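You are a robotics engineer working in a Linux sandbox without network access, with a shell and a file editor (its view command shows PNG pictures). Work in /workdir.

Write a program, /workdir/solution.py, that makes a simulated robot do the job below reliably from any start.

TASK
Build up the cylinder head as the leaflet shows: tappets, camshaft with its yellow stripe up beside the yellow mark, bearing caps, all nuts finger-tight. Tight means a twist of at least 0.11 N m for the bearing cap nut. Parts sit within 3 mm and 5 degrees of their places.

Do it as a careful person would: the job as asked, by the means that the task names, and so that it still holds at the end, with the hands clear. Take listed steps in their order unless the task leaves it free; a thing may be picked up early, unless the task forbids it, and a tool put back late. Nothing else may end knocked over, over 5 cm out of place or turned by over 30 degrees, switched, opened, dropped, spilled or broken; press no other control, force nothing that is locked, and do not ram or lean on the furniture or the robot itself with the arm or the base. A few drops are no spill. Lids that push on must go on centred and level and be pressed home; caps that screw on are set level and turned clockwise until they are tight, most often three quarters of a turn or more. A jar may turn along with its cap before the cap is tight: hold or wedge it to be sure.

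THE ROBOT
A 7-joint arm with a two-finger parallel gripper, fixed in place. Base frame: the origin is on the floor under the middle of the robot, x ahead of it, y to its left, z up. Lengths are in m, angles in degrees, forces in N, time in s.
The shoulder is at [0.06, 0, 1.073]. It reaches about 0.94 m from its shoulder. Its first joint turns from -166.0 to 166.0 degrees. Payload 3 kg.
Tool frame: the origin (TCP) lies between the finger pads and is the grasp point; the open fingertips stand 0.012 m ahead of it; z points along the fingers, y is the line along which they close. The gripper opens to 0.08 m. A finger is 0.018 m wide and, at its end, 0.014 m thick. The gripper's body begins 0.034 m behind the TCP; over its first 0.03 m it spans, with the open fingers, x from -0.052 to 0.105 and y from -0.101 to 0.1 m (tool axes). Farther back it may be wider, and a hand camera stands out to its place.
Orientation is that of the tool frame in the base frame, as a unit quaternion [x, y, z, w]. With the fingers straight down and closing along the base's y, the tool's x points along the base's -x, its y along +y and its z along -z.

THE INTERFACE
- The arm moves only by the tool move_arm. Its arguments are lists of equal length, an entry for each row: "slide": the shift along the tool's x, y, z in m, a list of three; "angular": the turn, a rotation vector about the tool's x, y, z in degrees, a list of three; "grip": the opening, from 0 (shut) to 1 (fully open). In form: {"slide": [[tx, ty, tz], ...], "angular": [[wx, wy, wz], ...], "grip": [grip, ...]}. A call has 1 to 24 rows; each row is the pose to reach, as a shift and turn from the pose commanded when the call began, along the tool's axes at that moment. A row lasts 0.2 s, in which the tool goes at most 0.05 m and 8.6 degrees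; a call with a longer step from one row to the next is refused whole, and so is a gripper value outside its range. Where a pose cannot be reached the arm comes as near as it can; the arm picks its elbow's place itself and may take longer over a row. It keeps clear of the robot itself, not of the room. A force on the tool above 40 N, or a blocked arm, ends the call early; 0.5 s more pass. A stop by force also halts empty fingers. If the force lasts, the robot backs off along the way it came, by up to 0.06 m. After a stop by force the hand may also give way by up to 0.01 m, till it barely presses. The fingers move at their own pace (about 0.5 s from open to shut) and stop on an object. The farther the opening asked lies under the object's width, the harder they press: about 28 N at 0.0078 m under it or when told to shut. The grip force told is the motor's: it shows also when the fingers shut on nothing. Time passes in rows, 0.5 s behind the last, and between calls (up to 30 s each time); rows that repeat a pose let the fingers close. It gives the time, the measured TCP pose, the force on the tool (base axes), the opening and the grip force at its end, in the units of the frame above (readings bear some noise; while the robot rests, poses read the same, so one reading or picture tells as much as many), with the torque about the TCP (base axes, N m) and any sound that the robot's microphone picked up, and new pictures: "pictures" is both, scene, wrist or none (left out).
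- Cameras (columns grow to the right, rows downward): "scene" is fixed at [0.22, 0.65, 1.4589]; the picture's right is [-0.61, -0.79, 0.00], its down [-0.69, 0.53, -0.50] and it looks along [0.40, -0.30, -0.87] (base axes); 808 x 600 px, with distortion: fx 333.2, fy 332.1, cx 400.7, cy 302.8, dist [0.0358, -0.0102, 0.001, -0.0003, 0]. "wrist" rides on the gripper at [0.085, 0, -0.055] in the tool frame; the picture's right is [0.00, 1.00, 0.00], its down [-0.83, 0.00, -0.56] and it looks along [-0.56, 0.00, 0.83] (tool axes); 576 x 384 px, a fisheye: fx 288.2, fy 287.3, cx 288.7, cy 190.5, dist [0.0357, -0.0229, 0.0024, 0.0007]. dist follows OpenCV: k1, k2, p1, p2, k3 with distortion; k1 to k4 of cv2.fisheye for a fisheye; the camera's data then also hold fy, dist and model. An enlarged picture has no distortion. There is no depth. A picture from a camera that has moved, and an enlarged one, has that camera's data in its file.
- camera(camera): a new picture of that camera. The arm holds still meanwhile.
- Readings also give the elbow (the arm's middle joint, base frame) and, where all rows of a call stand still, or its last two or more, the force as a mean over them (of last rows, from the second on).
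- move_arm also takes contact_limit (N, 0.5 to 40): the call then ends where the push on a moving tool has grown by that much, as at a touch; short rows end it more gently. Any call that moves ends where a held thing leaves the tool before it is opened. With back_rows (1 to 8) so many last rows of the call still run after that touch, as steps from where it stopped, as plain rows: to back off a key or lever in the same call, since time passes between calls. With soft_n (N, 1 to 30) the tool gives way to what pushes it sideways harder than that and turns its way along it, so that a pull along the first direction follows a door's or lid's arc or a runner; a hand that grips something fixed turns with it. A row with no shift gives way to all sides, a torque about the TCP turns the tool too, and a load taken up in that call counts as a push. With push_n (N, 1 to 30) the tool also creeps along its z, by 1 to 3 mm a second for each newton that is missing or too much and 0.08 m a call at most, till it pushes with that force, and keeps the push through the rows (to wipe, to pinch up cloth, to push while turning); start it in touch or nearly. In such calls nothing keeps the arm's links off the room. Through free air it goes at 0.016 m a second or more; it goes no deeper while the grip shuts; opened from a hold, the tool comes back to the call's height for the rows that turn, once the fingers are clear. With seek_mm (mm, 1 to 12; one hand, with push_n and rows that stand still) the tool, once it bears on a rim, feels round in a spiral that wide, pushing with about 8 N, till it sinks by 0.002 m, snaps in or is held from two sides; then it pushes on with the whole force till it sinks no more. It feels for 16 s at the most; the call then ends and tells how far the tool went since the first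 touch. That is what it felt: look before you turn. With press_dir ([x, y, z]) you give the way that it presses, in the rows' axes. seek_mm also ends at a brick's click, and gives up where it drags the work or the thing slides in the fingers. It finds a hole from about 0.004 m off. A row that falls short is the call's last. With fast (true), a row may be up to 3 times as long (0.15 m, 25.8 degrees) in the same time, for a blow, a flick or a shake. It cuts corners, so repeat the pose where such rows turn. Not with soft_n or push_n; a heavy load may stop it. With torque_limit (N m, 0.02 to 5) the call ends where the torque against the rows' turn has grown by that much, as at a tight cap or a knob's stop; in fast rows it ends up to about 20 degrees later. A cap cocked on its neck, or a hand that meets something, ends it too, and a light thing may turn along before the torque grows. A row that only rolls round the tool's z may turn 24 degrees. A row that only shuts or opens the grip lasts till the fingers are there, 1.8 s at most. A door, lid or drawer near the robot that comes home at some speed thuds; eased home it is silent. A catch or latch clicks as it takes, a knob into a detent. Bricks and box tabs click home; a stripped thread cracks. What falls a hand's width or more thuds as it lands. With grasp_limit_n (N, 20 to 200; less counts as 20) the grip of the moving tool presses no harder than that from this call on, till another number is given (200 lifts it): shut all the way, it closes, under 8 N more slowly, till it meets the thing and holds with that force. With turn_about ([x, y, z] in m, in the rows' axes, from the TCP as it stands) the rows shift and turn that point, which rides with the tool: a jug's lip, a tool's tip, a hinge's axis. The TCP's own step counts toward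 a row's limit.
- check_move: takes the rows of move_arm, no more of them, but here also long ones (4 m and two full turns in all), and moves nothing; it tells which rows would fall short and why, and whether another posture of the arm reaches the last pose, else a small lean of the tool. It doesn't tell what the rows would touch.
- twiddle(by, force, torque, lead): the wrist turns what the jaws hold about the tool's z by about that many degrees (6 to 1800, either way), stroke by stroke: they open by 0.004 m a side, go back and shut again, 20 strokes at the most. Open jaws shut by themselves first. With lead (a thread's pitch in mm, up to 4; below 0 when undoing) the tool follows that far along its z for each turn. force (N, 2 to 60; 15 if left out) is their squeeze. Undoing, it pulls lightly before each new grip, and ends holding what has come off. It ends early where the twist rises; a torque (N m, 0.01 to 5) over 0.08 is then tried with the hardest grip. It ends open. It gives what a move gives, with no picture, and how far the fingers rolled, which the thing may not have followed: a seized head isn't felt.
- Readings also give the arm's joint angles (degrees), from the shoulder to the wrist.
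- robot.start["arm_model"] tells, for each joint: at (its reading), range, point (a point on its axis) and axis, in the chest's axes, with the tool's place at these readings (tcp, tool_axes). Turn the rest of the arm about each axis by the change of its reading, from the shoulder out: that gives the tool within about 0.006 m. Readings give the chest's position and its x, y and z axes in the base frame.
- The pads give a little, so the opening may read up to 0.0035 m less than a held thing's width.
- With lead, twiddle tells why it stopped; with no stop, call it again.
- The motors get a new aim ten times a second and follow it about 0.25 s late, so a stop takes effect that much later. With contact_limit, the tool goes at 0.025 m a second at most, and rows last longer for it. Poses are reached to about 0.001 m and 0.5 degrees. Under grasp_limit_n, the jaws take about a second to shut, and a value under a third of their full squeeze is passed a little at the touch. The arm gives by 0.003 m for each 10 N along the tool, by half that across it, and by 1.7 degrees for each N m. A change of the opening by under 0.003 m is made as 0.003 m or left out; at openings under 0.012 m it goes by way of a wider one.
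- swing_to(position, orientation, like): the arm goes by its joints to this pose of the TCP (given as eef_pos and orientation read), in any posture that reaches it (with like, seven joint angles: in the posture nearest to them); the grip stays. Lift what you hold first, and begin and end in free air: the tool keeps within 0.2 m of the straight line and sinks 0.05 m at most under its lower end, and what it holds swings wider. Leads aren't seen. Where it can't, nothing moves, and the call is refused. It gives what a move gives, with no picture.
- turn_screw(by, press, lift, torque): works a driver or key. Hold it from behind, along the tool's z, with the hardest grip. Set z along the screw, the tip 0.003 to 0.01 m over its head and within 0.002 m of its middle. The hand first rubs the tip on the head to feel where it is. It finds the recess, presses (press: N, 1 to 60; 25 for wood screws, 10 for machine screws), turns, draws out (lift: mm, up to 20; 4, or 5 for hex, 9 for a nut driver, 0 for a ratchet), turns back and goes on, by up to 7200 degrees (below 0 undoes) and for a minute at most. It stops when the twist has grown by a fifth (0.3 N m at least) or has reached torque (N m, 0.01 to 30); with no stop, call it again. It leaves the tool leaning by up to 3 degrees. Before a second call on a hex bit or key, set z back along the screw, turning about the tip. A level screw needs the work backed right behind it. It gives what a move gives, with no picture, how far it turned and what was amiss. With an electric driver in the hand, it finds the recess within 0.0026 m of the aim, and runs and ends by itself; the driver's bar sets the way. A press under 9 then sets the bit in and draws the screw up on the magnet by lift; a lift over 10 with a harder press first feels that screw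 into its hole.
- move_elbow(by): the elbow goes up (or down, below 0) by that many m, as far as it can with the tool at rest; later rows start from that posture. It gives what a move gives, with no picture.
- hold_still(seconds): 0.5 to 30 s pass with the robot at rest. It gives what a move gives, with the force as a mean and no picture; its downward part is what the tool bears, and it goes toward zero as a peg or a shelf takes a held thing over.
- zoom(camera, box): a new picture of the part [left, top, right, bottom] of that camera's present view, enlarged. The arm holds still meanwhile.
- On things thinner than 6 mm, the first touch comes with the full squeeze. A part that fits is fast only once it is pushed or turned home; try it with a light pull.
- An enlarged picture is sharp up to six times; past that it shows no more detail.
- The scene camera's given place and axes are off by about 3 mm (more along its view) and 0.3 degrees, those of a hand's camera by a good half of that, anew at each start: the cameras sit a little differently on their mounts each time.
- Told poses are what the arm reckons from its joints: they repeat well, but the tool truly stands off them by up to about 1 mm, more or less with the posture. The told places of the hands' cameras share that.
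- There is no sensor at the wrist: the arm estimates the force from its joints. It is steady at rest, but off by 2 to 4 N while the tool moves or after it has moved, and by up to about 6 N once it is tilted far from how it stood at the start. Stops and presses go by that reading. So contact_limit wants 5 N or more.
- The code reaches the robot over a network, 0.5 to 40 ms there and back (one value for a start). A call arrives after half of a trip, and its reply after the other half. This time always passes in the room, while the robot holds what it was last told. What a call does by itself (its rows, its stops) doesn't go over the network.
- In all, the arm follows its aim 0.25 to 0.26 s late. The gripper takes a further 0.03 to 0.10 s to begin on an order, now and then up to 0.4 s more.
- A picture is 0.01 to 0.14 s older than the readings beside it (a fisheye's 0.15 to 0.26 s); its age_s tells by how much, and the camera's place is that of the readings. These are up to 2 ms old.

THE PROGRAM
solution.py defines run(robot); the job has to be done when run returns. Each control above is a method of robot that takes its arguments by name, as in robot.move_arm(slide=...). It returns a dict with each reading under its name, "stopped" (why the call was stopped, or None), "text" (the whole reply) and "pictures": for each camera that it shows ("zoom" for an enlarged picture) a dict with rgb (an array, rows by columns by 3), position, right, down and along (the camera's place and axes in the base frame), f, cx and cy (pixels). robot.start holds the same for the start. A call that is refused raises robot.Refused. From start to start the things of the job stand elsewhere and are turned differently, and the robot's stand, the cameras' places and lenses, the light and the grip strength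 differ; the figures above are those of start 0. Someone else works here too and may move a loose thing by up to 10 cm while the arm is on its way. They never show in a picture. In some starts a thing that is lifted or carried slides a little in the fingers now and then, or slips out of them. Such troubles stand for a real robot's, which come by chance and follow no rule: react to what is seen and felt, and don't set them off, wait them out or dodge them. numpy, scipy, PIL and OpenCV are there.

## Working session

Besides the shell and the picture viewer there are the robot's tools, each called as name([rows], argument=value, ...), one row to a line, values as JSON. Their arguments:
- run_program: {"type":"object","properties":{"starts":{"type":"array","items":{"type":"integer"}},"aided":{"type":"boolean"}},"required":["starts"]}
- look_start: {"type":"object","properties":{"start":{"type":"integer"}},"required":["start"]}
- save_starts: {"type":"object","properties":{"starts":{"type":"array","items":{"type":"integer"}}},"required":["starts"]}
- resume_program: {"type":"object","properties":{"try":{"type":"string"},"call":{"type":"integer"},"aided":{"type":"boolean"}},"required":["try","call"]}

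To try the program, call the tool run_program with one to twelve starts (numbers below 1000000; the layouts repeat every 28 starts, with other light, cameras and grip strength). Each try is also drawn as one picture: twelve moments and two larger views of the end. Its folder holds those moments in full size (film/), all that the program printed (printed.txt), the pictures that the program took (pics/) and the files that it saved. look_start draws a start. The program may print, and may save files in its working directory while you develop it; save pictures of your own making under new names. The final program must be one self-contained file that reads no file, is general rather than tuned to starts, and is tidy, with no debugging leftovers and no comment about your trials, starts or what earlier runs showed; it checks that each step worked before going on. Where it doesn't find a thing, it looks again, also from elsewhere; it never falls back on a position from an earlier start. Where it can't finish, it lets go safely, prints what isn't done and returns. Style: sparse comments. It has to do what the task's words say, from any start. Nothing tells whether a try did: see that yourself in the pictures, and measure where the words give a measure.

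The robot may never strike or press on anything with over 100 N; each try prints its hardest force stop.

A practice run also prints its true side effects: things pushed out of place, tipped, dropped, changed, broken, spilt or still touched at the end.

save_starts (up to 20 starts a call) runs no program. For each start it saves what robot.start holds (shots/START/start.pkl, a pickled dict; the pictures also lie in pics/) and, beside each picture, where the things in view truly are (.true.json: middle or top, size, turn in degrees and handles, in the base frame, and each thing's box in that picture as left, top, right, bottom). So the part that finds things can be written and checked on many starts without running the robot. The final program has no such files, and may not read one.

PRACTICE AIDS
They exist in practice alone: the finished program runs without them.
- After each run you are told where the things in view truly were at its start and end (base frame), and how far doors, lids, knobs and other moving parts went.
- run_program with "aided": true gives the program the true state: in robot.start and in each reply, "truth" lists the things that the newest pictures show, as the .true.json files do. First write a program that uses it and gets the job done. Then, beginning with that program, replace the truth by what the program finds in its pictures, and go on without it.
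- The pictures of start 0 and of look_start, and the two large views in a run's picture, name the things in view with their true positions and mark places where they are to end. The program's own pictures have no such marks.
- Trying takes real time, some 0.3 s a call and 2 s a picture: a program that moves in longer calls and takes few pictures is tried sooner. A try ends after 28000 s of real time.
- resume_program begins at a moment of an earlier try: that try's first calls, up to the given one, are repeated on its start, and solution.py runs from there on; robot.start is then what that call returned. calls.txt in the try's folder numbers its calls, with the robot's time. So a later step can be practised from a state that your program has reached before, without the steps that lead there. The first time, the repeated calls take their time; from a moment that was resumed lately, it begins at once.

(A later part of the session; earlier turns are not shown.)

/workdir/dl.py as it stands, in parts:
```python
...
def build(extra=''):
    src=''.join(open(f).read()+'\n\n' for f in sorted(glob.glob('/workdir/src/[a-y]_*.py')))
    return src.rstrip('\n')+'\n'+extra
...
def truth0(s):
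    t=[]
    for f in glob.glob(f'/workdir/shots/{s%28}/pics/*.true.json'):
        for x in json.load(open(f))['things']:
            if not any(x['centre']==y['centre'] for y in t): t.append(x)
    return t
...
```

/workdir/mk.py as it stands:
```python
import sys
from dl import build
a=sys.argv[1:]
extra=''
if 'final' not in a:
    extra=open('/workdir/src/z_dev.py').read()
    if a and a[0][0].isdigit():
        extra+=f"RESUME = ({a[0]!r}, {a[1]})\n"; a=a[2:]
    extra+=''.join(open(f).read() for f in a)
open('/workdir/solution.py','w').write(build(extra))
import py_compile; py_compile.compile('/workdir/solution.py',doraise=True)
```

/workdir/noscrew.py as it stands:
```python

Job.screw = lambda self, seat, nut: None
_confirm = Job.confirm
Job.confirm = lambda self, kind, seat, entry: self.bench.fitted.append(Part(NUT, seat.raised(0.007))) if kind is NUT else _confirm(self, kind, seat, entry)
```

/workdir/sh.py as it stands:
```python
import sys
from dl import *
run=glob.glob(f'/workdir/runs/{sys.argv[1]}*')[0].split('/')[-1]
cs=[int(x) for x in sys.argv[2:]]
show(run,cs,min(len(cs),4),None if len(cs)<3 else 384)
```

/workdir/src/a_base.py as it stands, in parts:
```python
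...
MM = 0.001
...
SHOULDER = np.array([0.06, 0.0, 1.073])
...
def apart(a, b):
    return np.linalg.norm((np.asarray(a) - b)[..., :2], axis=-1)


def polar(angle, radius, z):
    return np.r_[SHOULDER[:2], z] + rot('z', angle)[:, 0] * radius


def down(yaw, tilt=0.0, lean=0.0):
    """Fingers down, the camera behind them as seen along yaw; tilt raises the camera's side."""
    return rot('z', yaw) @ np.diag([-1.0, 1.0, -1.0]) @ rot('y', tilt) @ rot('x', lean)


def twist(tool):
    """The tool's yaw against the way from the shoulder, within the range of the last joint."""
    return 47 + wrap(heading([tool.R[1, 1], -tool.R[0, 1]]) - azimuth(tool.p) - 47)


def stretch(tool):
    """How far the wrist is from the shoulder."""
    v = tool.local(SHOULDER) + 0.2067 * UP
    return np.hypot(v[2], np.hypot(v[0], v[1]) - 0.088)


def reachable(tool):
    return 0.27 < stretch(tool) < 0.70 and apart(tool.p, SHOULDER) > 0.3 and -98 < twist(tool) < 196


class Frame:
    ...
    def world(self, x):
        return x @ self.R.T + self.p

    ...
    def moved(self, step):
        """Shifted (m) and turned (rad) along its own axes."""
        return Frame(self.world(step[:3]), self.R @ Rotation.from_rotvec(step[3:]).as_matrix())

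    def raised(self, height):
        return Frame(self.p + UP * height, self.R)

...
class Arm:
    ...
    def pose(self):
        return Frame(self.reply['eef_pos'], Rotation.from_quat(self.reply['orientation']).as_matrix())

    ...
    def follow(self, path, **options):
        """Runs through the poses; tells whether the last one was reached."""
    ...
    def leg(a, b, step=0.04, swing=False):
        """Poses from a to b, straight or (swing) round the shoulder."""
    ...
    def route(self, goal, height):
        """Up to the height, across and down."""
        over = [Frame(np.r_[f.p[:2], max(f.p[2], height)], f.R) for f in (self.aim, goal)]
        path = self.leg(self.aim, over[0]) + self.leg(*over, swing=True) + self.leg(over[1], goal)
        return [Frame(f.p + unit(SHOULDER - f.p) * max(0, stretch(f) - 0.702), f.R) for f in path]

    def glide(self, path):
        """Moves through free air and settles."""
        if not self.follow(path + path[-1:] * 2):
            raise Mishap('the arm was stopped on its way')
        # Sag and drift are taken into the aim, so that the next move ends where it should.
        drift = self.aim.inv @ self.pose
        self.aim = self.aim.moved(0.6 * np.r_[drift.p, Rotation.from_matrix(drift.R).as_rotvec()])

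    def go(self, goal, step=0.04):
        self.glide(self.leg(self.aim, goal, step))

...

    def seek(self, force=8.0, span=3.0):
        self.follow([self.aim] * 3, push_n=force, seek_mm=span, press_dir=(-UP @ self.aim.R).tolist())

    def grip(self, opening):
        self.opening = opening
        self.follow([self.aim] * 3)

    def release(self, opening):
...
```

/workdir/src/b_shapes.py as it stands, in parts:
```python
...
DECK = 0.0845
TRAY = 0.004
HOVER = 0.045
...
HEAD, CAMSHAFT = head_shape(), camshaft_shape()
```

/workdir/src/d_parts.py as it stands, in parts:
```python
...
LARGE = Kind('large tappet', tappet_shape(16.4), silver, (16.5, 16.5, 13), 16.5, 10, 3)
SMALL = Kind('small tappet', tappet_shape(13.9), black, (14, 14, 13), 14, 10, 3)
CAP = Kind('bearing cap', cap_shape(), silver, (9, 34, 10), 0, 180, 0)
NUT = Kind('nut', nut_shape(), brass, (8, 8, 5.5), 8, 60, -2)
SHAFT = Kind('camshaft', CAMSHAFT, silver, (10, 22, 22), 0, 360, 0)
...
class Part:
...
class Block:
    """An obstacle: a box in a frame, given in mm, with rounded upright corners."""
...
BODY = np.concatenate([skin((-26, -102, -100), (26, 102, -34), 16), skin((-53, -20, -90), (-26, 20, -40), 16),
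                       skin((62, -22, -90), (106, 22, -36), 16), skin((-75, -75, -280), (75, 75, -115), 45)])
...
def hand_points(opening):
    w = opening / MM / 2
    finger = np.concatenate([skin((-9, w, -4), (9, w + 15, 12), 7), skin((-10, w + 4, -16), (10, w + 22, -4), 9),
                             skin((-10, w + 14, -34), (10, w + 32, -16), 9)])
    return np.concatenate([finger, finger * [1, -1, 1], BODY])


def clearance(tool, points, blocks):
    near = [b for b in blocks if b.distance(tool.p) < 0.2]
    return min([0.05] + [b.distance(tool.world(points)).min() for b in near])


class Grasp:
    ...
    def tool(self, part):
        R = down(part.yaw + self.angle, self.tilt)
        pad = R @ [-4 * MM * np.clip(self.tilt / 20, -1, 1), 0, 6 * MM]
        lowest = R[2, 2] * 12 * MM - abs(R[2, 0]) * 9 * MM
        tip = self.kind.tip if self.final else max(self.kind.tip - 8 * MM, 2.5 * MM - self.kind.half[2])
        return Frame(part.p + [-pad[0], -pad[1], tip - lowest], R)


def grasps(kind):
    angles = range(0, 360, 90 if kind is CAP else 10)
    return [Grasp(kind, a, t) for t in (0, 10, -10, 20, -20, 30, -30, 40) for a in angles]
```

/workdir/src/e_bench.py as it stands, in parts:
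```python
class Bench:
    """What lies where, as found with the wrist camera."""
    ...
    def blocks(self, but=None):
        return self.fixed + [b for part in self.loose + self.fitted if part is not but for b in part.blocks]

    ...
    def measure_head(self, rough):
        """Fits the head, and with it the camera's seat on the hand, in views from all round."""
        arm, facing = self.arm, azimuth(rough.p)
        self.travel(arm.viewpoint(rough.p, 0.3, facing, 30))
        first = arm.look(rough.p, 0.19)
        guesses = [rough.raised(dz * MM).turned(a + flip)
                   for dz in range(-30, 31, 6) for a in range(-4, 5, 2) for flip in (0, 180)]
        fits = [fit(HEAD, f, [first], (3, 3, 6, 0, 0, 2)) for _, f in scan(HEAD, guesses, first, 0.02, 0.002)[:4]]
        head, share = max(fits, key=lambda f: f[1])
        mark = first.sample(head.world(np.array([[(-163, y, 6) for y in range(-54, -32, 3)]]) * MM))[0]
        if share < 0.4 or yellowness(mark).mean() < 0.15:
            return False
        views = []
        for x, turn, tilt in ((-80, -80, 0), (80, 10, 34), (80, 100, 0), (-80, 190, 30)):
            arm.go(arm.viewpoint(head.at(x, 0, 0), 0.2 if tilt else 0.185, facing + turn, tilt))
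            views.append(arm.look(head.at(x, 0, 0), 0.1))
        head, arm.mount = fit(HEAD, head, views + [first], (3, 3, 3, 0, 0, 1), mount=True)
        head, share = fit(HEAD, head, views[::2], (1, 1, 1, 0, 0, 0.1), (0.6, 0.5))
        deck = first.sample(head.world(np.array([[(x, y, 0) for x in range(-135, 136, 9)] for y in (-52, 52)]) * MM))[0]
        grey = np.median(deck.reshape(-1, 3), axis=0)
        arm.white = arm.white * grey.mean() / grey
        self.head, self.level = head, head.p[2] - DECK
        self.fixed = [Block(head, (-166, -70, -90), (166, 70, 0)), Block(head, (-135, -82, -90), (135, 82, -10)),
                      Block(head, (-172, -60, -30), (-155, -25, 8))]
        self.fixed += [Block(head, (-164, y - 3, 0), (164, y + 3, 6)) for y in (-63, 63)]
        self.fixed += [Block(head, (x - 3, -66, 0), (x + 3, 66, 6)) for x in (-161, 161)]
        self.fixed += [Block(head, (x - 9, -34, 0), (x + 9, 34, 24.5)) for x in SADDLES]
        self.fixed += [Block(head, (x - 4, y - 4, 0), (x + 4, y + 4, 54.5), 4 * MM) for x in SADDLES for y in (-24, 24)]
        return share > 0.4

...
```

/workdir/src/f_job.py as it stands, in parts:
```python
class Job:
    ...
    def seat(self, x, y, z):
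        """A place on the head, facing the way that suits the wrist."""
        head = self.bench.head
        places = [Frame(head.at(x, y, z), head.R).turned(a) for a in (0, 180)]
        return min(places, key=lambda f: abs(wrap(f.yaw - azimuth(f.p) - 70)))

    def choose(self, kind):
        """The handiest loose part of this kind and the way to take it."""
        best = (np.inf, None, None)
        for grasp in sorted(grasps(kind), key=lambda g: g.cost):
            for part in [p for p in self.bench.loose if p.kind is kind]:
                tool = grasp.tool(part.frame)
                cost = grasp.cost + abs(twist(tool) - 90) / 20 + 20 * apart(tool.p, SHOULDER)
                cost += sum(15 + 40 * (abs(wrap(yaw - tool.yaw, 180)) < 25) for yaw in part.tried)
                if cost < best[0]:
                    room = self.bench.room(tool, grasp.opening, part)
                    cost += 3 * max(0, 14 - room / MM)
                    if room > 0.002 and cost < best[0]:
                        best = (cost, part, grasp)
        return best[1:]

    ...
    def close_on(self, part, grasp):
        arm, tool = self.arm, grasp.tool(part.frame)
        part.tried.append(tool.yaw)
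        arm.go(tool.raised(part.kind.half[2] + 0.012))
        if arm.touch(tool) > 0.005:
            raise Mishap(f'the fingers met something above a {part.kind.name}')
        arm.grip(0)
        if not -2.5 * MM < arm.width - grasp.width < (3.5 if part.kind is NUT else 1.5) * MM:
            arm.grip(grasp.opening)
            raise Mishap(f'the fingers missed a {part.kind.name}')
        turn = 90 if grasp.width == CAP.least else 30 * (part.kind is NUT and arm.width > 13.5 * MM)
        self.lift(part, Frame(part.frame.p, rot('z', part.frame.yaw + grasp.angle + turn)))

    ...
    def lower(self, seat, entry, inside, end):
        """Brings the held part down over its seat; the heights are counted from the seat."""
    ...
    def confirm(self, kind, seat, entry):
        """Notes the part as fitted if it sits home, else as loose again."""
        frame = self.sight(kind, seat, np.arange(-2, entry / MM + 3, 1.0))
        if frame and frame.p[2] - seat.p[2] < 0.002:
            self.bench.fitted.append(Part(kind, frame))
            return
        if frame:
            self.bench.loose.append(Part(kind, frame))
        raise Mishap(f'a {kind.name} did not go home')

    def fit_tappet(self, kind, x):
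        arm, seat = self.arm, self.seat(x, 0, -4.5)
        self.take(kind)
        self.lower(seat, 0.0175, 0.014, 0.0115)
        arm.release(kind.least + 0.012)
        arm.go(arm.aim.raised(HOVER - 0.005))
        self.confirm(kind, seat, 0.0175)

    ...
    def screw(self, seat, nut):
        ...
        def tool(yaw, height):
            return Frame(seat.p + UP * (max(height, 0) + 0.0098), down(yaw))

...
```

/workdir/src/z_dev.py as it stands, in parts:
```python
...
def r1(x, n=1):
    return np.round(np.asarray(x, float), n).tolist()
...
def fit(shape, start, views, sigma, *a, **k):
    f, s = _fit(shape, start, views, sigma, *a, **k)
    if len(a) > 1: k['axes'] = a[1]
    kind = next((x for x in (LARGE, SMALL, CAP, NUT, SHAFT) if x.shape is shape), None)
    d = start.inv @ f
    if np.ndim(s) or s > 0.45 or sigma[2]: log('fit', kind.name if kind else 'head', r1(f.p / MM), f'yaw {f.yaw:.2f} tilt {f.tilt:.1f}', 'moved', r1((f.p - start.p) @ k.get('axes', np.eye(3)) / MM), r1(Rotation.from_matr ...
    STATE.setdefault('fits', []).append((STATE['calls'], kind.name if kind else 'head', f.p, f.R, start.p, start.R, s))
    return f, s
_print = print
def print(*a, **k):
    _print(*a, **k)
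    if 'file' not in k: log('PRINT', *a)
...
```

```bash
cd /workdir; sed -n 143,170p runs/024_start1/log.txt | cut -c1-220; echo; sed -n 112,137p runs/024_start7/log.txt | cut -c1-220
```

```text
[84 156s] fit small tappet [431.9, 533.1, 821.1] yaw 135.17 tilt 0.5 moved [0.7, -0.4, 1.2] [0.5, 0.2, -0.0] share 0.84 err [-0.1, 0.1, 1.1] yaw 3.2 true tilt 0
[84 156s] fit small tappet [432.2, 532.8, 821.5] yaw 135.17 tilt 0.1 moved [0.3, -0.0, 0.7] [0.1, 0.0, -0.0] share 0.84 err [0.2, -0.2, 1.5] yaw 3.2 true tilt 0
[84 156s] fit small tappet [432.2, 532.8, 821.5] yaw 135.17 tilt 0.1 moved [0.3, -0.0, -0.3] [0.1, -0.0, -0.0] share 0.84 err [0.2, -0.2, 1.5] yaw 3.2 true tilt 0
[84 156s] STEP 4 small tappet ['small tappet', 29] call 84
[85 160s]   mv 21  [0.2487, 0.5707, 0.8168] F [-1.3, -1.4, 1.8] Mz -0.05 w 0.0438 0.1 j7 36.7 elb 1.3  
[86 160s]    zoom
[86 160s] fit small tappet [249.7, 571.2, 756.8] yaw 0.00 tilt 0.0 moved [0.5, -0.0, 0.0] [0.0, 0.0, 0.0] share 0.73 err [0.7, 1.2, -0.2] yaw -5.0 true tilt 0
[87 162s]   mv 3  [0.2501, 0.5713, 0.7967] F [-2.3, -0.9, 0.8] Mz 0.06 w 0.0438 0.1 j7 36.3 elb 1.29  
[88 164s]   mv 8 {'contact_limit': 6.0} [0.2495, 0.5718, 0.7722] F [-2.2, -1.5, 1.1] Mz 0.04 w 0.0438 0.1 j7 36.1 elb 1.27  
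[89 165s]   mv 3  [0.2497, 0.5718, 0.7722] F [-1.6, -1.7, 1.1] Mz 0.04 w 0.0266 32.8 j7 36.3 elb 1.28  
[90 167s]   mv 5  [0.2495, 0.5711, 0.8021] F [-3.0, -1.1, 0.6] Mz -0.04 w 0.0266 33.2 j7 36.9 elb 1.29  
[91 172s]   mv 22  [0.5017, 0.4633, 0.8669] F [-1.1, -1.2, 0.8] Mz 0.05 w 0.0266 32.9 j7 -88.6 elb 1.3  
[92 172s]    zoom
[92 172s] fit small tappet [502.0, 463.2, 852.3] yaw 134.80 tilt 1.0 moved [-0.1, -0.1, -0.8] [0.0, -1.1, 0.0] share 0.62 err [-1.0, 1.2, 0.3] yaw 4.8 true tilt 0
[92 172s] fit small tappet [501.9, 463.2, 852.3] yaw 134.80 tilt 1.0 moved [-0.1, -0.1, -3.8] [-0.0, -1.1, 0.0] share 0.6 err [-1.1, 1.2, 0.3] yaw 4.8 true tilt 0
[92 172s] fit small tappet [502.0, 463.7, 845.4] yaw 134.80 tilt 1.0 moved [-0.4, -0.5, 0.1] [-0.0, -1.0, 0.0] share 0.18 err [-1.0, 1.7, -6.6] yaw 4.8 true tilt 0
[92 172s] fit small tappet [502.0, 463.1, 852.4] yaw 134.80 tilt 0.2 moved [0.1, 0.0, -0.1] [0.0, 0.0, 0.0] share 0.51 err [-1.0, 1.1, 0.4] yaw 4.8 true tilt 0
[93 173s]   mv 3  [0.5016, 0.4622, 0.856] F [-3.3, -1.8, 1.0] Mz 0.0 w 0.0266 32.8 j7 -89.1 elb 1.3  
[94 174s]   mv 4 {'contact_limit': 10} [0.5014, 0.4626, 0.8459] F [-1.7, -1.2, 2.5] Mz -0.08 w 0.0266 32.7 j7 -89.1 elb 1.29  
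[95 175s]   mv 3  [0.5014, 0.4626, 0.8459] F [-2.1, -1.8, 3.1] Mz -0.07 w 0.0396 0.1 j7 -89.1 elb 1.29  
[96 177s]   mv 4  [0.502, 0.4627, 0.886] F [-2.2, -1.2, 0.2] Mz -0.08 w 0.0396 0.0 j7 -88.8 elb 1.31  
[97 177s]    zoom
[97 177s] fit small tappet [502.8, 462.8, 821.5] yaw 135.17 tilt 0.3 moved [0.6, -0.2, 0.7] [0.3, 0.2, -0.0] share 0.81 err [-0.2, 0.8, 1.5] yaw -4.8 true tilt 0
[97 177s] fit small tappet [503.0, 462.6, 821.8] yaw 135.17 tilt 0.0 moved [0.1, 0.2, 0.0] [-0.0, -0.0, 0.0] share 0.81 err [-0.0, 0.6, 1.8] yaw -4.8 true tilt 0
[97 177s] fit small tappet [502.6, 463.0, 821.3] yaw 135.17 tilt 0.6 moved [1.1, -0.0, 1.4] [0.4, 0.4, -0.0] share 0.79 err [-0.4, 1.0, 1.3] yaw -4.8 true tilt 0
[97 177s] PRINT small tappet: a small tappet did not go home
[98 178s]   mv 2  [0.5019, 0.4625, 0.9313] F [-3.1, -1.4, -0.8] Mz -0.05 w 0.0396 0.1 j7 -88.7 elb 1.33  
[99 182s]   mv 16  [0.5061, 0.4655, 0.9903] F [-0.3, 1.6, -0.6] Mz 0.06 w 0.0796 0.0 j7 -4.5 elb 1.26  

[67 131s]   mv 3  [0.0974, 0.7097, 0.7642] F [0.4, -1.0, 0.3] Mz 0.16 w 0.0442 0.1 j7 -143.7 elb 1.22  
[68 132s]   mv 4  [0.098, 0.7089, 0.8061] F [0.0, -1.4, -0.9] Mz -0.08 w 0.0442 0.1 j7 -144.1 elb 1.25  
[69 137s]   mv 19  [0.0967, 0.7069, 0.815] F [0.3, -0.4, 0.4] Mz -0.05 w 0.0492 0.0 j7 -94.3 elb 1.23  
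[70 137s]    zoom
[70 137s] fit large tappet [97.0, 708.2, 755.2] yaw -112.64 tilt 0.0 moved [-0.2, -0.2, 0.0] [0.0, 0.0, 0.0] share 0.75 err [-1.0, -0.8, 2.2] yaw 3.4 true tilt 0
[71 138s]   mv 3  [0.0967, 0.7082, 0.7955] F [1.0, -0.5, -0.6] Mz 0.14 w 0.0492 0.0 j7 -93.8 elb 1.22  
[72 140s]   mv 8 {'contact_limit': 6.0} [0.0973, 0.708, 0.7696] F [0.5, 0.4, -0.2] Mz 0.07 w 0.0492 0.0 j7 -94.5 elb 1.2  
[73 141s]   mv 3  [0.0974, 0.708, 0.7695] F [0.0, 0.2, 0.9] Mz 0.06 w 0.032 23.8 j7 -94.8 elb 1.2  
[74 143s]   mv 5  [0.0977, 0.7083, 0.7993] F [1.1, 0.0, -2.5] Mz -0.14 w 0.032 23.7 j7 -94.4 elb 1.22  
[75 148s]   mv 24  [0.6382, 0.4676, 0.8692] F [1.1, 0.3, 0.4] Mz 0.09 w 0.032 23.9 j7 -105.3 elb 1.22  
[76 148s]    zoom
[76 148s] fit large tappet [637.6, 468.5, 854.4] yaw 135.32 tilt 3.3 moved [-0.8, -0.2, 0.5] [-0.0, 3.0, -0.0] share 0.58 err [-1.4, 0.5, 1.4] yaw 3.3 true tilt 0
[76 148s] fit large tappet [636.7, 469.2, 852.9] yaw 135.32 tilt 1.2 moved [-1.8, -0.1, -1.0] [0.0, 0.9, -0.0] share 0.59 err [-2.3, 1.2, -0.1] yaw 3.3 true tilt 0
[76 148s] fit large tappet [637.4, 467.5, 846.0] yaw 135.32 tilt 1.1 moved [-0.2, 0.7, 2.9] [0.0, 0.8, -0.0] share 0.31 err [-1.6, -0.5, -7.0] yaw 3.3 true tilt 0
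[76 148s] fit large tappet [636.5, 469.4, 852.6] yaw 135.33 tilt 0.3 moved [-0.3, -0.0, 0.3] [0.0, 0.0, 0.0] share 0.52 err [-2.5, 1.4, -0.4] yaw 3.3 true tilt 0
[77 149s]   mv 3  [0.6397, 0.4656, 0.8616] F [1.6, 0.9, -0.6] Mz 0.1 w 0.032 23.8 j7 -105.6 elb 1.21  
[78 151s]   mv 4 {'contact_limit': 10} [0.639, 0.4666, 0.8525] F [-0.8, 1.6, 3.5] Mz 0.1 w 0.032 23.9 j7 -105.6 elb 1.21  
[79 152s]   mv 3  [0.639, 0.4666, 0.8525] F [0.6, 0.2, 0.9] Mz 0.1 w 0.0449 0.0 j7 -105.5 elb 1.21  
[80 154s]   mv 4  [0.6398, 0.4654, 0.8908] F [0.9, -1.2, -0.7] Mz -0.01 w 0.0449 0.1 j7 -105.4 elb 1.22  
[81 154s]    zoom
[81 154s] fit large tappet [637.0, 467.5, 833.8] yaw 135.42 tilt 0.4 moved [-0.1, 0.4, -0.4] [-0.0, -0.4, 0.0] share 0.32 err [0.0, -0.5, 1.8] yaw 4.4 true tilt 16
[81 154s] fit large tappet [636.8, 467.7, 833.4] yaw 135.42 tilt 0.4 moved [-0.3, -0.1, 0.2] [0.1, -0.4, -0.0] share 0.32 err [-0.2, -0.3, 1.4] yaw 4.4 true tilt 16
[81 154s] fit large tappet [637.4, 466.4, 834.7] yaw 135.42 tilt 0.3 moved [-0.4, 0.0, -0.5] [0.1, -0.3, 0.0] share 0.28 err [0.4, -1.6, 2.7] yaw 4.4 true tilt 16
[81 154s] PRINT large tappet: a large tappet did not go home
[82 155s]   mv 2  [0.6395, 0.4658, 0.9354] F [0.7, -0.8, -0.6] Mz 0.02 w 0.0449 0.1 j7 -104.5 elb 1.24  
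[83 159s]   mv 17  [0.6044, 0.4366, 0.9887] F [0.5, -0.1, -1.3] Mz -0.18 w 0.0799 0.0 j7 -11.6 elb 1.24  
```

```bash
cd /workdir; cat > t7.py <<'EOF'
from dl import *; import pickle
exec(build())
KINDS = {k.name: k for k in (LARGE, SMALL, CAP, NUT, SHAFT)}
def load(run, call):
    d=pickle.load(open(f'/workdir/runs/{run}/ckpt_{call}.pkl','rb'))
    b=Bench(None)
    b.head, b.level, b.tint, b.bare = Frame(*d['head']), d['level'], d['tint'], d['bare']
    for f, h, c in d['fixed']:
        x = Block(b.head, (0, 0, 0), (1, 1, 1)); x.frame, x.half, x.corner = Frame(*f), h, c; b.fixed.append(x)
    b.loose = [Part(KINDS[k], Frame(*f)) for k, f in d['loose']]; b.fitted = [Part(KINDS[k], Frame(*f)) for k, f in d['fitted']]
    return b
if __name__=='__main__':
    b=load('024_start0',222)
    part=[p for p in b.loose if p.kind is CAP][0]
    print(part.frame.p, part.frame.yaw, b.fixed[-1].frame.p, b.fixed[-1].frame.yaw)
    for g in grasps(CAP):
        t=g.tool(part.frame); pts=hand_points(g.opening)
        if stretch(t)<0.75: print(g.angle,g.tilt,round(stretch(t),3),round(twist(t)),round(t.world(pts)[:,2].min()-b.level,4),round(t.world(BODY)[:,2].min()-b.level,4),round(clearance(t,pts,b.blocks(part)),4))
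EOF
python3 t7.py; grep -h "out of reach" runs/0*/log.txt | cut -c1-300 | head; python3 sh.py 024_start0 239 230
```

```text
[0.84046223 0.29897514 0.75245252] -32.54836172451212 [0.72028502 0.76615392 0.85879977] -44.505952354586576
180 10 0.738 127 0.0065 0.0488 0.0133
270 10 0.731 216 0.0065 0.0488 0.0381
0 -10 0.738 -53 0.0065 0.0369 0.0133
90 -10 0.731 36 0.0065 0.0369 0.0258
180 20 0.723 127 0.0065 0.0403 0.0134
270 20 0.711 216 0.0065 0.0403 0.0277
0 -20 0.723 -53 0.0065 0.0184 0.0134
90 -20 0.711 36 0.0065 0.0184 0.0126
180 30 0.711 127 0.0065 0.0295 0.0134
270 30 0.694 216 0.0065 0.0295 0.0165
0 -30 0.711 -53 -0.0004 -0.0004 0.0134
90 -30 0.694 36 -0.0004 -0.0004 -0.0008
180 40 0.702 126 0.0065 0.0181 0.0132
270 40 0.682 217 0.0065 0.0181 0.007
[106 201s]   mv 19  [-0.0887, 0.2828, 0.9873] F [0.2, -2.1, 1.0] Mz 0.07 w 0.0798 0.0 j7 5.6 elb 1.4  ["out of reach, approached as far as the arm can: row 9 (row 9: the arm would meet the robot's body; short by 0.025 m and 4.0 degrees)"]
[110 207s]   mv 15  [-0.1196, 0.3839, 1.0157] F [-0.2, -1.6, -2.8] Mz 0.25 w 0.0798 0.0 j7 -18.8 elb 1.39  ["out of reach, approached as far as the arm can: row 5 (row 5: the arm would meet the robot's body; short by 0.014 m and 4.0 degrees)"]
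[216 434s]   mv 24  [-0.1424, 0.32, 1.0086] F [1.0, -0.8, 0.9] Mz 0.22 w 0.0798 0.1 j7 0.5 elb 1.38  ["out of reach, approached as far as the arm can: row 17 (row 17: the arm would meet the robot's body; short by 0.006 m and 0.0 degrees)"]
[14 24s]   mv 22  [0.379, 0.6031, 1.0574] F [-1.4, 2.1, 0.5] Mz 0.14 w 0.0801 0.0 j7 -26.0 elb 1.17  ['out of reach, approached as far as the arm can: row 14 (row 14: the arm is stretched; short by 0.015 m and 4.0 degrees)']
[20 37s]   mv 15  [0.5001, 0.5162, 0.9304] F [-1.9, -0.5, 2.4] Mz 0.15 w 0.08 0.0 j7 -6.5 elb 1.11  ['out of reach, approached as far as the arm can: row 13 (row 13: the arm is stretched; short by 0.003 m and 4.0 degrees)']
[14 24s]   mv 24  [0.689, 0.2426, 1.0561] F [0.8, 2.3, -2.4] Mz 0.02 w 0.0801 0.1 j7 -19.3 elb 1.15  ['out of reach, approached as far as the arm can: row 24 (row 24: the arm is stretched; short by 0.02 m and 3.0 degrees)']
```

View /workdir/v/a.png

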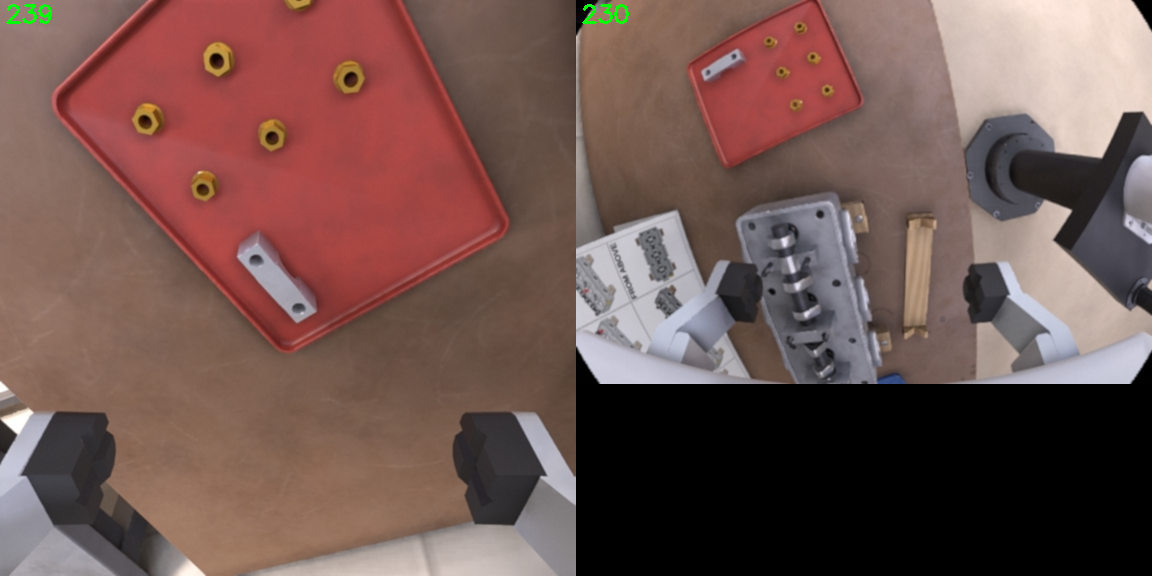

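```bash
cd /workdir; cat > x1.py <<'EOF'
def run(robot):
    arm = Arm(robot)
    for tw, tilt in ((36, -20), (190, 30), (127, 30), (205, 35), (215, 30), (-53,-20)):
        R = down(-30 + tw, tilt)
        def at(s):
            r = min(np.arange(0.6, 1.0, 0.0005), key=lambda r: abs(stretch(Frame(polar(-30, r, 0.83), R)) - s))
            return Frame(polar(-30, r, 0.83), R)
        arm.follow(arm.route(at(0.69), 0.86))
        for s in (0.695, 0.70, 0.705, 0.709, 0.712, 0.715, 0.718):
            g = at(s)
            ok = arm.follow(arm.leg(arm.aim, g) + [g] * 3)
            e = g.inv @ arm.pose
            _print(tw, tilt, s, ok, r1(e.p / MM), r1(Rotation.from_matrix(e.R).as_rotvec(degrees=True)), arm.reply['joint angles'], arm.reply['wrist_force'], '' if ok else arm.reply['text'].split('out of reach')[-1][45:130].split('\n')[0])
            if not ok: break
        arm.follow(arm.leg(arm.aim, at(0.68)))
EOF
python3 mk.py x1.py; python3 - <<'EOF'
from dl import *
import numpy as np
for s in range(28):
    t=truth0(s)
    out=[]
    for n in ('large silver tappet','small black tappet','bearing cap','bearing cap nut'):
        out.append(sorted(round(float(np.hypot(x['centre'][0]-0.06,x['centre'][1])),2) for x in t if x['name']==n)[-2:])
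    print(s,out)
EOF
```

```text
0 [[0.77, 0.85], [0.78, 0.83], [0.8, 0.83], [0.74, 0.77]]
1 [[0.66, 0.76], [0.69, 0.73], [0.8, 0.82], [0.72, 0.75]]
2 [[0.73, 0.82], [0.77, 0.78], [0.74, 0.78], [0.71, 0.73]]
3 [[0.74, 0.82], [0.75, 0.81], [0.61, 0.61], [0.53, 0.53]]
4 [[0.75, 0.82], [0.75, 0.82], [0.71, 0.73], [0.63, 0.65]]
5 [[0.65, 0.72], [0.66, 0.68], [0.71, 0.74], [0.64, 0.67]]
6 [[0.62, 0.71], [0.65, 0.69], [0.7, 0.71], [0.62, 0.63]]
7 [[0.74, 0.81], [0.76, 0.78], [0.77, 0.79], [0.69, 0.71]]
8 [[0.72, 0.8], [0.75, 0.76], [0.65, 0.67], [0.57, 0.59]]
9 [[0.69, 0.78], [0.71, 0.75], [0.71, 0.73], [0.64, 0.65]]
10 [[0.71, 0.78], [0.72, 0.74], [0.85, 0.87], [0.77, 0.8]]
11 [[0.66, 0.75], [0.7, 0.7], [0.61, 0.64], [0.56, 0.59]]
12 [[0.71, 0.8], [0.74, 0.77], [0.75, 0.76], [0.67, 0.69]]
13 [[0.69, 0.72], [0.65, 0.7], [0.63, 0.65], [0.55, 0.58]]
14 [[0.75, 0.84], [0.78, 0.82], [0.77, 0.79], [0.7, 0.73]]
15 [[0.7, 0.79], [0.73, 0.77], [0.73, 0.77], [0.7, 0.72]]
16 [[0.77, 0.86], [0.81, 0.81], [0.76, 0.76], [0.68, 0.68]]
17 [[0.74, 0.84], [0.78, 0.8], [0.59, 0.61], [0.52, 0.54]]
18 [[0.72, 0.81], [0.75, 0.78], [0.74, 0.76], [0.66, 0.69]]
19 [[0.77, 0.85], [0.79, 0.83], [0.77, 0.79], [0.7, 0.72]]
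20 [[0.69, 0.73], [0.66, 0.71], [0.66, 0.68], [0.59, 0.61]]
21 [[0.7, 0.78], [0.73, 0.74], [0.71, 0.73], [0.64, 0.66]]
22 [[0.51, 0.6], [0.55, 0.55], [0.68, 0.71], [0.61, 0.64]]
23 [[0.57, 0.66], [0.61, 0.62], [0.75, 0.78], [0.68, 0.72]]
24 [[0.78, 0.84], [0.77, 0.84], [0.8, 0.81], [0.72, 0.73]]
25 [[0.75, 0.84], [0.78, 0.81], [0.63, 0.66], [0.56, 0.59]]
26 [[0.74, 0.83], [0.77, 0.78], [0.83, 0.84], [0.69, 0.7]]
27 [[0.63, 0.71], [0.66, 0.67], [0.66, 0.69], [0.59, 0.62]]
```

run_program(starts=[0])

```text
start 0: the program ran to its end; ended at 90 s after 56 calls; force stops 0; side effects: none; picture: runs/025_start0/film.png
truly, at the start (base frame, m): large silver tappet middle [0.213, 0.701, 0.757], turned -28.0 degrees; small black tappet middle [0.277, 0.666, 0.757], turned -28.0 degrees; large silver tappet middle [0.309, 0.726, 0.757], turned -28.0 degrees; small black tappet middle [0.246, 0.76, 0.757], turned -28.0 degrees; large silver tappet middle [0.278, 0.82, 0.757], turned -28.0 degrees; small black tappet middle [0.341, 0.786, 0.757], turned -28.0 degrees; camshaft middle [0.39, 0.424, 0.769], turned -55.0 degrees; bearing cap middle [0.747, 0.356, 0.754], turned -31.0 degrees; bearing cap middle [0.792, 0.327, 0.754], turned -36.0 degrees; bearing cap middle [0.838, 0.298, 0.754], turned -32.0 degrees; bearing cap nut middle [0.704, 0.289, 0.749], turned -33.0 degrees; bearing cap nut middle [0.677, 0.247, 0.749], turned -24.0 degrees; bearing cap nut middle [0.749, 0.26, 0.749], turned -16.0 degrees; bearing cap nut middle [0.722, 0.218, 0.749], turned -7.0 degrees; bearing cap nut middle [0.795, 0.231, 0.749], turned 1.0 degrees; bearing cap nut middle [0.767, 0.189, 0.749], turned 10.0 degrees
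truly, at the end (base frame, m): large silver tappet middle [0.213, 0.701, 0.757], turned -28.0 degrees; small black tappet middle [0.277, 0.666, 0.757], turned -28.0 degrees; large silver tappet middle [0.309, 0.726, 0.757], turned -28.0 degrees; small black tappet middle [0.246, 0.76, 0.757], turned -28.0 degrees; large silver tappet middle [0.278, 0.82, 0.757], turned -28.0 degrees; small black tappet middle [0.341, 0.786, 0.757], turned -28.0 degrees; camshaft middle [0.39, 0.424, 0.769], turned -55.0 degrees; bearing cap middle [0.747, 0.356, 0.754], turned -31.0 degrees; bearing cap middle [0.792, 0.327, 0.754], turned -36.0 degrees; bearing cap middle [0.838, 0.298, 0.754], turned -32.0 degrees; bearing cap nut middle [0.704, 0.289, 0.749], turned -33.0 degrees; bearing cap nut middle [0.677, 0.247, 0.749], turned -24.0 degrees; bearing cap nut middle [0.749, 0.26, 0.749], turned -16.0 degrees; bearing cap nut middle [0.722, 0.218, 0.749], turned -7.0 degrees; bearing cap nut middle [0.795, 0.231, 0.749], turned 1.0 degrees; bearing cap nut middle [0.767, 0.189, 0.749], turned 10.0 degrees
5.1, 37.4, 56.3, -27.5, 26.5, -203.3] [0.1, 0.4, 0.0] 
205 35 0.7 True [-0.1, 0.5, -0.3] [-0.1, 0.1, -0.1] [-51.2, 76.7, 37.6, 52.8, -27.2, 28.1, -204.2] [-0.5, 0.5, -0.2] 
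205 35 0.705 True [-0.3, 0.6, -0.1] [-0.1, 0.1, -0.1] [-50.1, 78.3, 37.9, 49.2, -26.7, 29.6, -205.1] [-0.4, 0.8, 0.3] 
205 35 0.709 True [-0.5, 0.1, -0.6] [-0.1, 0.1, -0.1] [-48.9, 79.8, 38.1, 45.9, -26.4, 31.1, -205.8] [-0.5, 1.5, 0.6] 
205 35 0.712 True [-0.6, 0.4, -0.3] [-0.1, 0.1, -0.1] [-48.0, 81.1, 38.3, 43.0, -26.0, 32.4, -206.6] [0.2, 0.4, 0.5] 
205 35 0.715 True [-0.5, 0.4, -1.0] [-0.1, 0.1, -0.1] [-46.9, 82.4, 38.4, 39.8, -25.6, 33.8, -207.3] [-0.2, 0.4, 0.5] 
205 35 0.718 True [-0.3, 0.5, -0.1] [-0.1, 0.1, -0.1] [-44.5, 85.4, 38.7, 33.1, -24.7, 36.6, -209.0] [-1.6, 1.1, -0.5] 
215 30 0.695 True [-0.4, 0.2, -0.0] [-0.2, -0.2, -0.1] [-60.0, 82.0, 56.7, 53.9, -48.8, 41.3, -206.6] [0.0, 0.6, 0.0] 
215 30 0.7 True [-0.1, 0.7, 0.1] [-0.3, -0.2, 0.1] [-58.4, 83.1, 56.9, 50.5, -48.1, 42.5, -207.9] [0.9, 1.5, 0.4] 
215 30 0.705 True [-0.1, 0.7, -0.6] [-0.2, -0.2, -0.1] [-57.4, 85.7, 60.6, 46.6, -51.6, 44.9, -208.3] [0.5, -0.1, -0.9] 
215 30 0.709 True [-0.3, 1.3, -0.1] [-0.3, -0.2, 0.1] [-56.5, 89.3, 66.8, 42.2, -57.8, 48.0, -208.6] [0.3, 0.5, -0.1] 
215 30 0.712 True [-0.6, 1.0, -0.3] [-0.3, -0.2, 0.1] [-55.8, 93.4, 76.0, 38.7, -67.2, 51.6, -208.6] [1.2, -0.1, -0.2] 
215 30 0.715 True [-1.0, 0.1, -1.1] [-0.3, -0.2, 0.1] [-54.7, 98.2, 88.7, 35.6, -79.9, 55.7, -208.7] [-0.2, 0.0, -1.1] 
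215 30 0.718 False [-3.1, -1.7, -2.4] [-0.3, -0.2, 0.1] [-54.7, 98.2, 88.7, 35.6, -79.9, 55.7, -208.7] [-0.2, 0.0, -1.1] w 1: joint 2, 7 at its end (1 is at the shoulder); short by 0.004 m and 0.0 degrees)
-53 -20 0.695 True [0.1, 0.3, -0.1] [-0.3, 0.2, 0.1] [-49.5, 74.0, 47.0, 52.8, -69.7, 64.1, 80.5] [-0.8, 1.1, 0.6] 
-53 -20 0.7 True [0.2, 0.0, -0.1] [-0.3, 0.2, 0.1] [-48.2, 75.3, 46.9, 49.8, -69.4, 64.7, 79.3] [0.1, 0.3, 0.2] 
-53 -20 0.705 True [0.2, 0.1, 0.1] [-0.3, 0.2, 0.1] [-46.7, 76.8, 46.7, 46.1, -69.0, 65.4, 77.8] [0.1, -0.1, 1.1] 
-53 -20 0.709 True [0.1, 0.0, -0.1] [-0.3, 0.2, 0.1] [-45.2, 78.2, 46.7, 42.7, -68.6, 66.0, 76.4] [-0.6, 0.9, 1.3] 
-53 -20 0.712 True [-0.0, -0.1, -0.1] [-0.3, 0.2, 0.1] [-43.9, 79.4, 46.6, 39.8, -68.3, 66.6, 75.2] [0.0, 0.8, 1.2] 
-53 -20 0.715 True [-0.3, 0.3, 0.1] [-0.3, 0.2, 0.1] [-41.9, 81.3, 46.5, 35.0, -67.7, 67.5, 73.2] [-0.1, 0.5, -0.2] 
-53 -20 0.718 True [-0.4, 0.1, -0.2] [-0.2, 0.2, 0.1] [-38.4, 84.4, 46.4, 27.0, -66.7, 69.0, 70.1] [-0.6, 1.3, -0.6]
```

```bash
cd /workdir; grep -v " 0.695\| 0.705 \| 0.709 " runs/025_start0/printed.txt | cut -c1-230; python3 - <<'EOF'
import pickle
d=pickle.load(open('/workdir/shots/0/start.pkl','rb'))
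print(d['arm_model'])
EOF
```

```text
36 -20 0.7 True [0.4, 0.2, -0.5] [-0.0, 0.3, -0.2] [-29.7, 66.7, -3.8, 52.8, 21.2, 46.5, -49.7] [0.1, 0.8, -0.1] 
36 -20 0.712 True [0.4, 0.5, -0.2] [-0.0, 0.3, -0.2] [-30.1, 72.4, -4.1, 42.3, 20.2, 51.0, -47.8] [-0.4, -0.3, -0.6] 
36 -20 0.715 True [0.4, 0.5, -0.1] [-0.0, 0.3, -0.2] [-30.3, 74.5, -4.1, 38.5, 19.9, 52.6, -47.2] [-0.1, -0.2, -0.5] 
36 -20 0.718 True [0.6, 0.3, -0.1] [-0.0, 0.3, -0.2] [-30.7, 77.7, -4.1, 32.7, 19.4, 55.1, -46.3] [0.6, 0.0, -0.4] 
190 30 0.7 True [-0.4, 0.6, -0.4] [-0.2, -0.2, 0.1] [-39.6, 70.6, 16.2, 53.5, -13.8, 28.3, -187.4] [-0.7, 0.7, -0.9] 
190 30 0.712 True [-0.8, 0.4, -0.3] [-0.2, -0.2, 0.1] [-38.1, 75.7, 16.5, 43.5, -13.4, 32.9, -188.6] [-0.5, 1.3, -0.4] 
190 30 0.715 True [-0.9, 0.1, 0.3] [-0.2, -0.2, 0.1] [-37.6, 77.6, 16.6, 40.0, -13.2, 34.5, -189.0] [-1.2, 1.3, -0.1] 
190 30 0.718 True [-0.4, 0.8, 0.2] [-0.2, -0.2, 0.1] [-36.4, 81.4, 16.7, 32.7, -12.7, 37.7, -190.0] [0.0, 0.9, -0.5] 
127 30 0.7 True [0.3, 0.6, -0.2] [-0.1, 0.1, -0.2] [-21.5, 67.6, -9.3, 53.0, -23.9, 46.1, -106.2] [0.3, 1.3, 0.0] 
127 30 0.712 True [0.4, 0.4, -0.1] [-0.1, 0.1, -0.2] [-22.4, 73.2, -8.6, 42.6, -22.7, 50.5, -108.4] [-0.7, 1.1, 0.1] 
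127 30 0.715 True [0.2, 0.6, -0.1] [-0.1, 0.1, -0.2] [-22.7, 75.0, -8.5, 39.3, -22.3, 51.9, -109.1] [-0.6, 1.7, -0.4] 
127 30 0.718 True [0.4, 0.4, 0.4] [-0.1, 0.1, -0.2] [-23.1, 78.4, -8.4, 33.1, -21.6, 54.6, -110.2] [-0.4, 0.7, -0.1] 
205 35 0.7 True [-0.1, 0.5, -0.3] [-0.1, 0.1, -0.1] [-51.2, 76.7, 37.6, 52.8, -27.2, 28.1, -204.2] [-0.5, 0.5, -0.2] 
205 35 0.712 True [-0.6, 0.4, -0.3] [-0.1, 0.1, -0.1] [-48.0, 81.1, 38.3, 43.0, -26.0, 32.4, -206.6] [0.2, 0.4, 0.5] 
205 35 0.715 True [-0.5, 0.4, -1.0] [-0.1, 0.1, -0.1] [-46.9, 82.4, 38.4, 39.8, -25.6, 33.8, -207.3] [-0.2, 0.4, 0.5] 
205 35 0.718 True [-0.3, 0.5, -0.1] [-0.1, 0.1, -0.1] [-44.5, 85.4, 38.7, 33.1, -24.7, 36.6, -209.0] [-1.6, 1.1, -0.5] 
215 30 0.7 True [-0.1, 0.7, 0.1] [-0.3, -0.2, 0.1] [-58.4, 83.1, 56.9, 50.5, -48.1, 42.5, -207.9] [0.9, 1.5, 0.4] 
215 30 0.712 True [-0.6, 1.0, -0.3] [-0.3, -0.2, 0.1] [-55.8, 93.4, 76.0, 38.7, -67.2, 51.6, -208.6] [1.2, -0.1, -0.2] 
215 30 0.715 True [-1.0, 0.1, -1.1] [-0.3, -0.2, 0.1] [-54.7, 98.2, 88.7, 35.6, -79.9, 55.7, -208.7] [-0.2, 0.0, -1.1] 
215 30 0.718 False [-3.1, -1.7, -2.4] [-0.3, -0.2, 0.1] [-54.7, 98.2, 88.7, 35.6, -79.9, 55.7, -208.7] [-0.2, 0.0, -1.1] w 1: joint 2, 7 at its end (1 is at the shoulder); short by 0.004 m and 0.0 degrees)
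-53 -20 0.7 True [0.2, 0.0, -0.1] [-0.3, 0.2, 0.1] [-48.2, 75.3, 46.9, 49.8, -69.4, 64.7, 79.3] [0.1, 0.3, 0.2] 
-53 -20 0.712 True [-0.0, -0.1, -0.1] [-0.3, 0.2, 0.1] [-43.9, 79.4, 46.6, 39.8, -68.3, 66.6, 75.2] [0.0, 0.8, 1.2] 
-53 -20 0.715 True [-0.3, 0.3, 0.1] [-0.3, 0.2, 0.1] [-41.9, 81.3, 46.5, 35.0, -67.7, 67.5, 73.2] [-0.1, 0.5, -0.2] 
-53 -20 0.718 True [-0.4, 0.1, -0.2] [-0.2, 0.2, 0.1] [-38.4, 84.4, 46.4, 27.0, -66.7, 69.0, 70.1] [-0.6, 1.3, -0.6] 
{'at': [12.52, -36.4, 0.77, 149.96, 0.42, 66.27, 12.99], 'range': [[-164.0, 164.0], [-99.0, 99.0], [-164.0, 164.0], [6.0, 174.0], [-164.0, 164.0], [-33.0, 179.0], [-209.0, 119.0]], 'point': [[0.06, 0.0, 0.0], [0.06, 0.0, 0.0], [-0.1231, -0.0407, 0.2543], [-0.0585, -0.0252, 0.3033], [0.3165, 0.0617, 0.2254], [0.3165, 0.0617, 0.2254], [0.4026, 0.0814, 0.1187]], 'axis': [[0.0, 0.0, 1.0], [-0.2168, 0.9762, 0.0], [-0.5793, -0.1287, 0.8049], [-0.2274, 0.9738, -0.008], [0.8934, 0.2053, -0.3997], [-0.2245, 0.9745, -0.0012], [0.0032, -0.0006, -1.0]], 'slides': [False, False, False, False, False, False, False], 'tcp': [0.403, 0.0814, 0.0187], 'tool_axes': [[-1.0, 0.0003, -0.0031], [0.0003, 1.0, -0.0006], [0.0032, -0.0006, -1.0]]}
```

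```bash
cd /workdir; python3 - <<'EOF'
import re
def sub(f,a,b,n=1):
    s=open(f).read(); assert s.count(a)>=1,(f,a); open(f,'w').write(s.replace(a,b) if n==0 else s.replace(a,b,n))
sub('src/a_base.py',"return 0.27 < stretch(tool) < 0.70 and apart(tool.p, SHOULDER) > 0.3 and -98 < twist(tool) < 196","return 0.27 < stretch(tool) < 0.714 and apart(tool.p, SHOULDER) > 0.3 and -98 < twist(tool) < 202")
sub('src/a_base.py',"max(0, stretch(f) - 0.702)","max(0, stretch(f) - 0.714)")
sub('src/a_base.py',"""        self.opening = opening
        self.follow([self.aim] * 3)
""","""        self.opening = opening
        return self.follow([self.aim] * 3)
""")
sub('src/a_base.py',"""    def seek(self""","""    def feel(self, goal):
        \"\"\"Rests the fingertips on what lies on the way down to the goal; returns their height.\"\"\"
        self.follow(self.leg(self.aim, goal, 0.002), contact_limit=5)
        self.follow([self.aim] * 6, push_n=5)
        return self.pose.at(0, 0, 12)[2]

    def seek(self""")
sub('src/e_bench.py',"""        head, share = fit(HEAD, head, views[::2], (1, 1, 1, 0, 0, 0.1), (0.6, 0.5))
""","""        stud = Frame(head.at(0, -24, STUD + 12), down(facing + 90)).moved(np.r_[0, 7 * MM, 0, 0, 0, 0])
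        arm.opening = 0
        arm.glide(arm.route(stud.raised(0.008), stud.p[2] + 0.04))
        error = arm.feel(stud.raised(-0.008)) - head.at(0, 0, STUD)[2]
        arm.go(arm.aim.raised(0.03))
        if abs(error) < 0.006:
            head, arm.mount = fit(HEAD, head.raised(error), views + [first], (3, 3, 0, 0, 0, 1), (1.5, 0.8, 0.5, 0.5), mount=True)
        head, share = fit(HEAD, head, views[::2], (1, 1, 0, 0, 0, 0.1), (0.6, 0.5))
""")
sub('src/b_shapes.py',"TRAY = 0.004","STUD = 54.5\nTRAY = 0.004")
sub('src/d_parts.py',"8, 60, -2)","8, 60, -1)")
sub('src/d_parts.py',"2.5 * MM - self.kind.half[2])","3.5 * MM - self.kind.half[2])")
sub('src/f_job.py',"20 * apart(tool.p, SHOULDER)","20 * apart(tool.p, SHOULDER) + 1000 * max(0, stretch(tool) - 0.7)")
sub('src/f_job.py',"""        arm.grip(0)
        if not -2.5 * MM <""","""        if not arm.grip(0) or not -2.5 * MM <""")
sub('src/f_job.py',"self.lower(seat, 0.0175, 0.014, 0.0115)","self.lower(seat, 0.0175, 0.013, 0.009)")
sub('src/f_job.py',"frame.p[2] - seat.p[2] < 0.002:","frame.p[2] - seat.p[2] < (0.005 if kind.turn == 10 else 0.0025):")
sub('src/f_job.py',"0.0098), down","0.0108), down")
EOF
python3 mk.py noscrew.py
```

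```text
(no output)
```

run_program(starts=[10], aided=true)

```text
start 10: the program ran to its end; ended at 936 s after 460 calls; force stops 0; side effects: none; picture: runs/026_start10/film.png
truly, at the start (base frame, m): large silver tappet middle [0.165, 0.698, 0.757], turned -71.0 degrees; small black tappet middle [0.188, 0.63, 0.757], turned -71.0 degrees; large silver tappet middle [0.252, 0.652, 0.757], turned -71.0 degrees; small black tappet middle [0.229, 0.72, 0.757], turned -71.0 degrees; large silver tappet middle [0.293, 0.742, 0.757], turned -71.0 degrees; small black tappet middle [0.317, 0.674, 0.757], turned -71.0 degrees; camshaft middle [0.414, 0.409, 0.769], turned -41.0 degrees; bearing cap middle [0.785, 0.409, 0.754], turned -42.0 degrees; bearing cap middle [0.824, 0.372, 0.754], turned -47.0 degrees; bearing cap middle [0.863, 0.334, 0.754], turned -43.0 degrees; bearing cap nut middle [0.73, 0.352, 0.749], turned -44.0 degrees; bearing cap nut middle [0.695, 0.317, 0.749], turned -35.0 degrees; bearing cap nut middle [0.768, 0.315, 0.749], turned -27.0 degrees; bearing cap nut middle [0.733, 0.279, 0.749], turned -18.0 degrees; bearing cap nut middle [0.807, 0.277, 0.749], turned -10.0 degrees; bearing cap nut middle [0.772, 0.241, 0.749], turned -1.0 degrees
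truly, at the end (base frame, m): large silver tappet middle [0.426, 0.609, 0.82], turned -106.0 degrees; small black tappet middle [0.468, 0.568, 0.82], turned -109.0 degrees; large silver tappet middle [0.568, 0.467, 0.82], turned -117.0 degrees; small black tappet middle [0.538, 0.497, 0.82], turned -108.0 degrees; large silver tappet middle [0.497, 0.538, 0.82], turned -97.0 degrees; small black tappet middle [0.609, 0.426, 0.82], turned 73.0 degrees; camshaft middle [0.507, 0.528, 0.848], turned -45.0 degrees; bearing cap middle [0.785, 0.409, 0.754], turned -42.0 degrees; bearing cap middle [0.518, 0.517, 0.859], turned -45.0 degrees; bearing cap middle [0.863, 0.334, 0.754], turned -43.0 degrees; bearing cap nut middle [0.73, 0.352, 0.749], turned -44.0 degrees; bearing cap nut middle [0.695, 0.317, 0.749], turned -35.0 degrees; bearing cap nut middle [0.768, 0.315, 0.749], turned -27.0 degrees; bearing cap nut middle [0.733, 0.279, 0.749], turned -18.0 degrees; bearing cap nut middle [0.807, 0.277, 0.749], turned -10.0 degrees; bearing cap nut middle [0.772, 0.241, 0.749], turned -1.0 degrees
bearing cap: no bearing cap could be taken
bearing cap: no bearing cap could be taken
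bearing cap: no bearing cap could be taken
Traceback (most recent call last):
  File "solution.py", line 1317, in run
    _run(Spy(robot))
    ~~~~^^^^^^^^^^^^
  File "solution.py", line 1225, in run
    Job(robot).run()
    ~~~~~~~~~~~~~~^^
  File "solution.py", line 1217, in run
    self.insist('bearing cap', self.fit_cap, x)
    ~~~~~~~~~~~^^^^^^^^^^^^^^^^^^^^^^^^^^^^^^^^
  File "solution.py", line 1308, in _ins
    _insist(self, name, *a)
    ~~~~~~~^^^^^^^^^^^^^^^^
  File "solution.py", line 1194, in insist
    raise Unfinished(f'{name} failed repeatedly')
<run_path>.Unfinished: bearing cap failed repeatedly

real 773 cpu 167 loose 8 fitted 8
```

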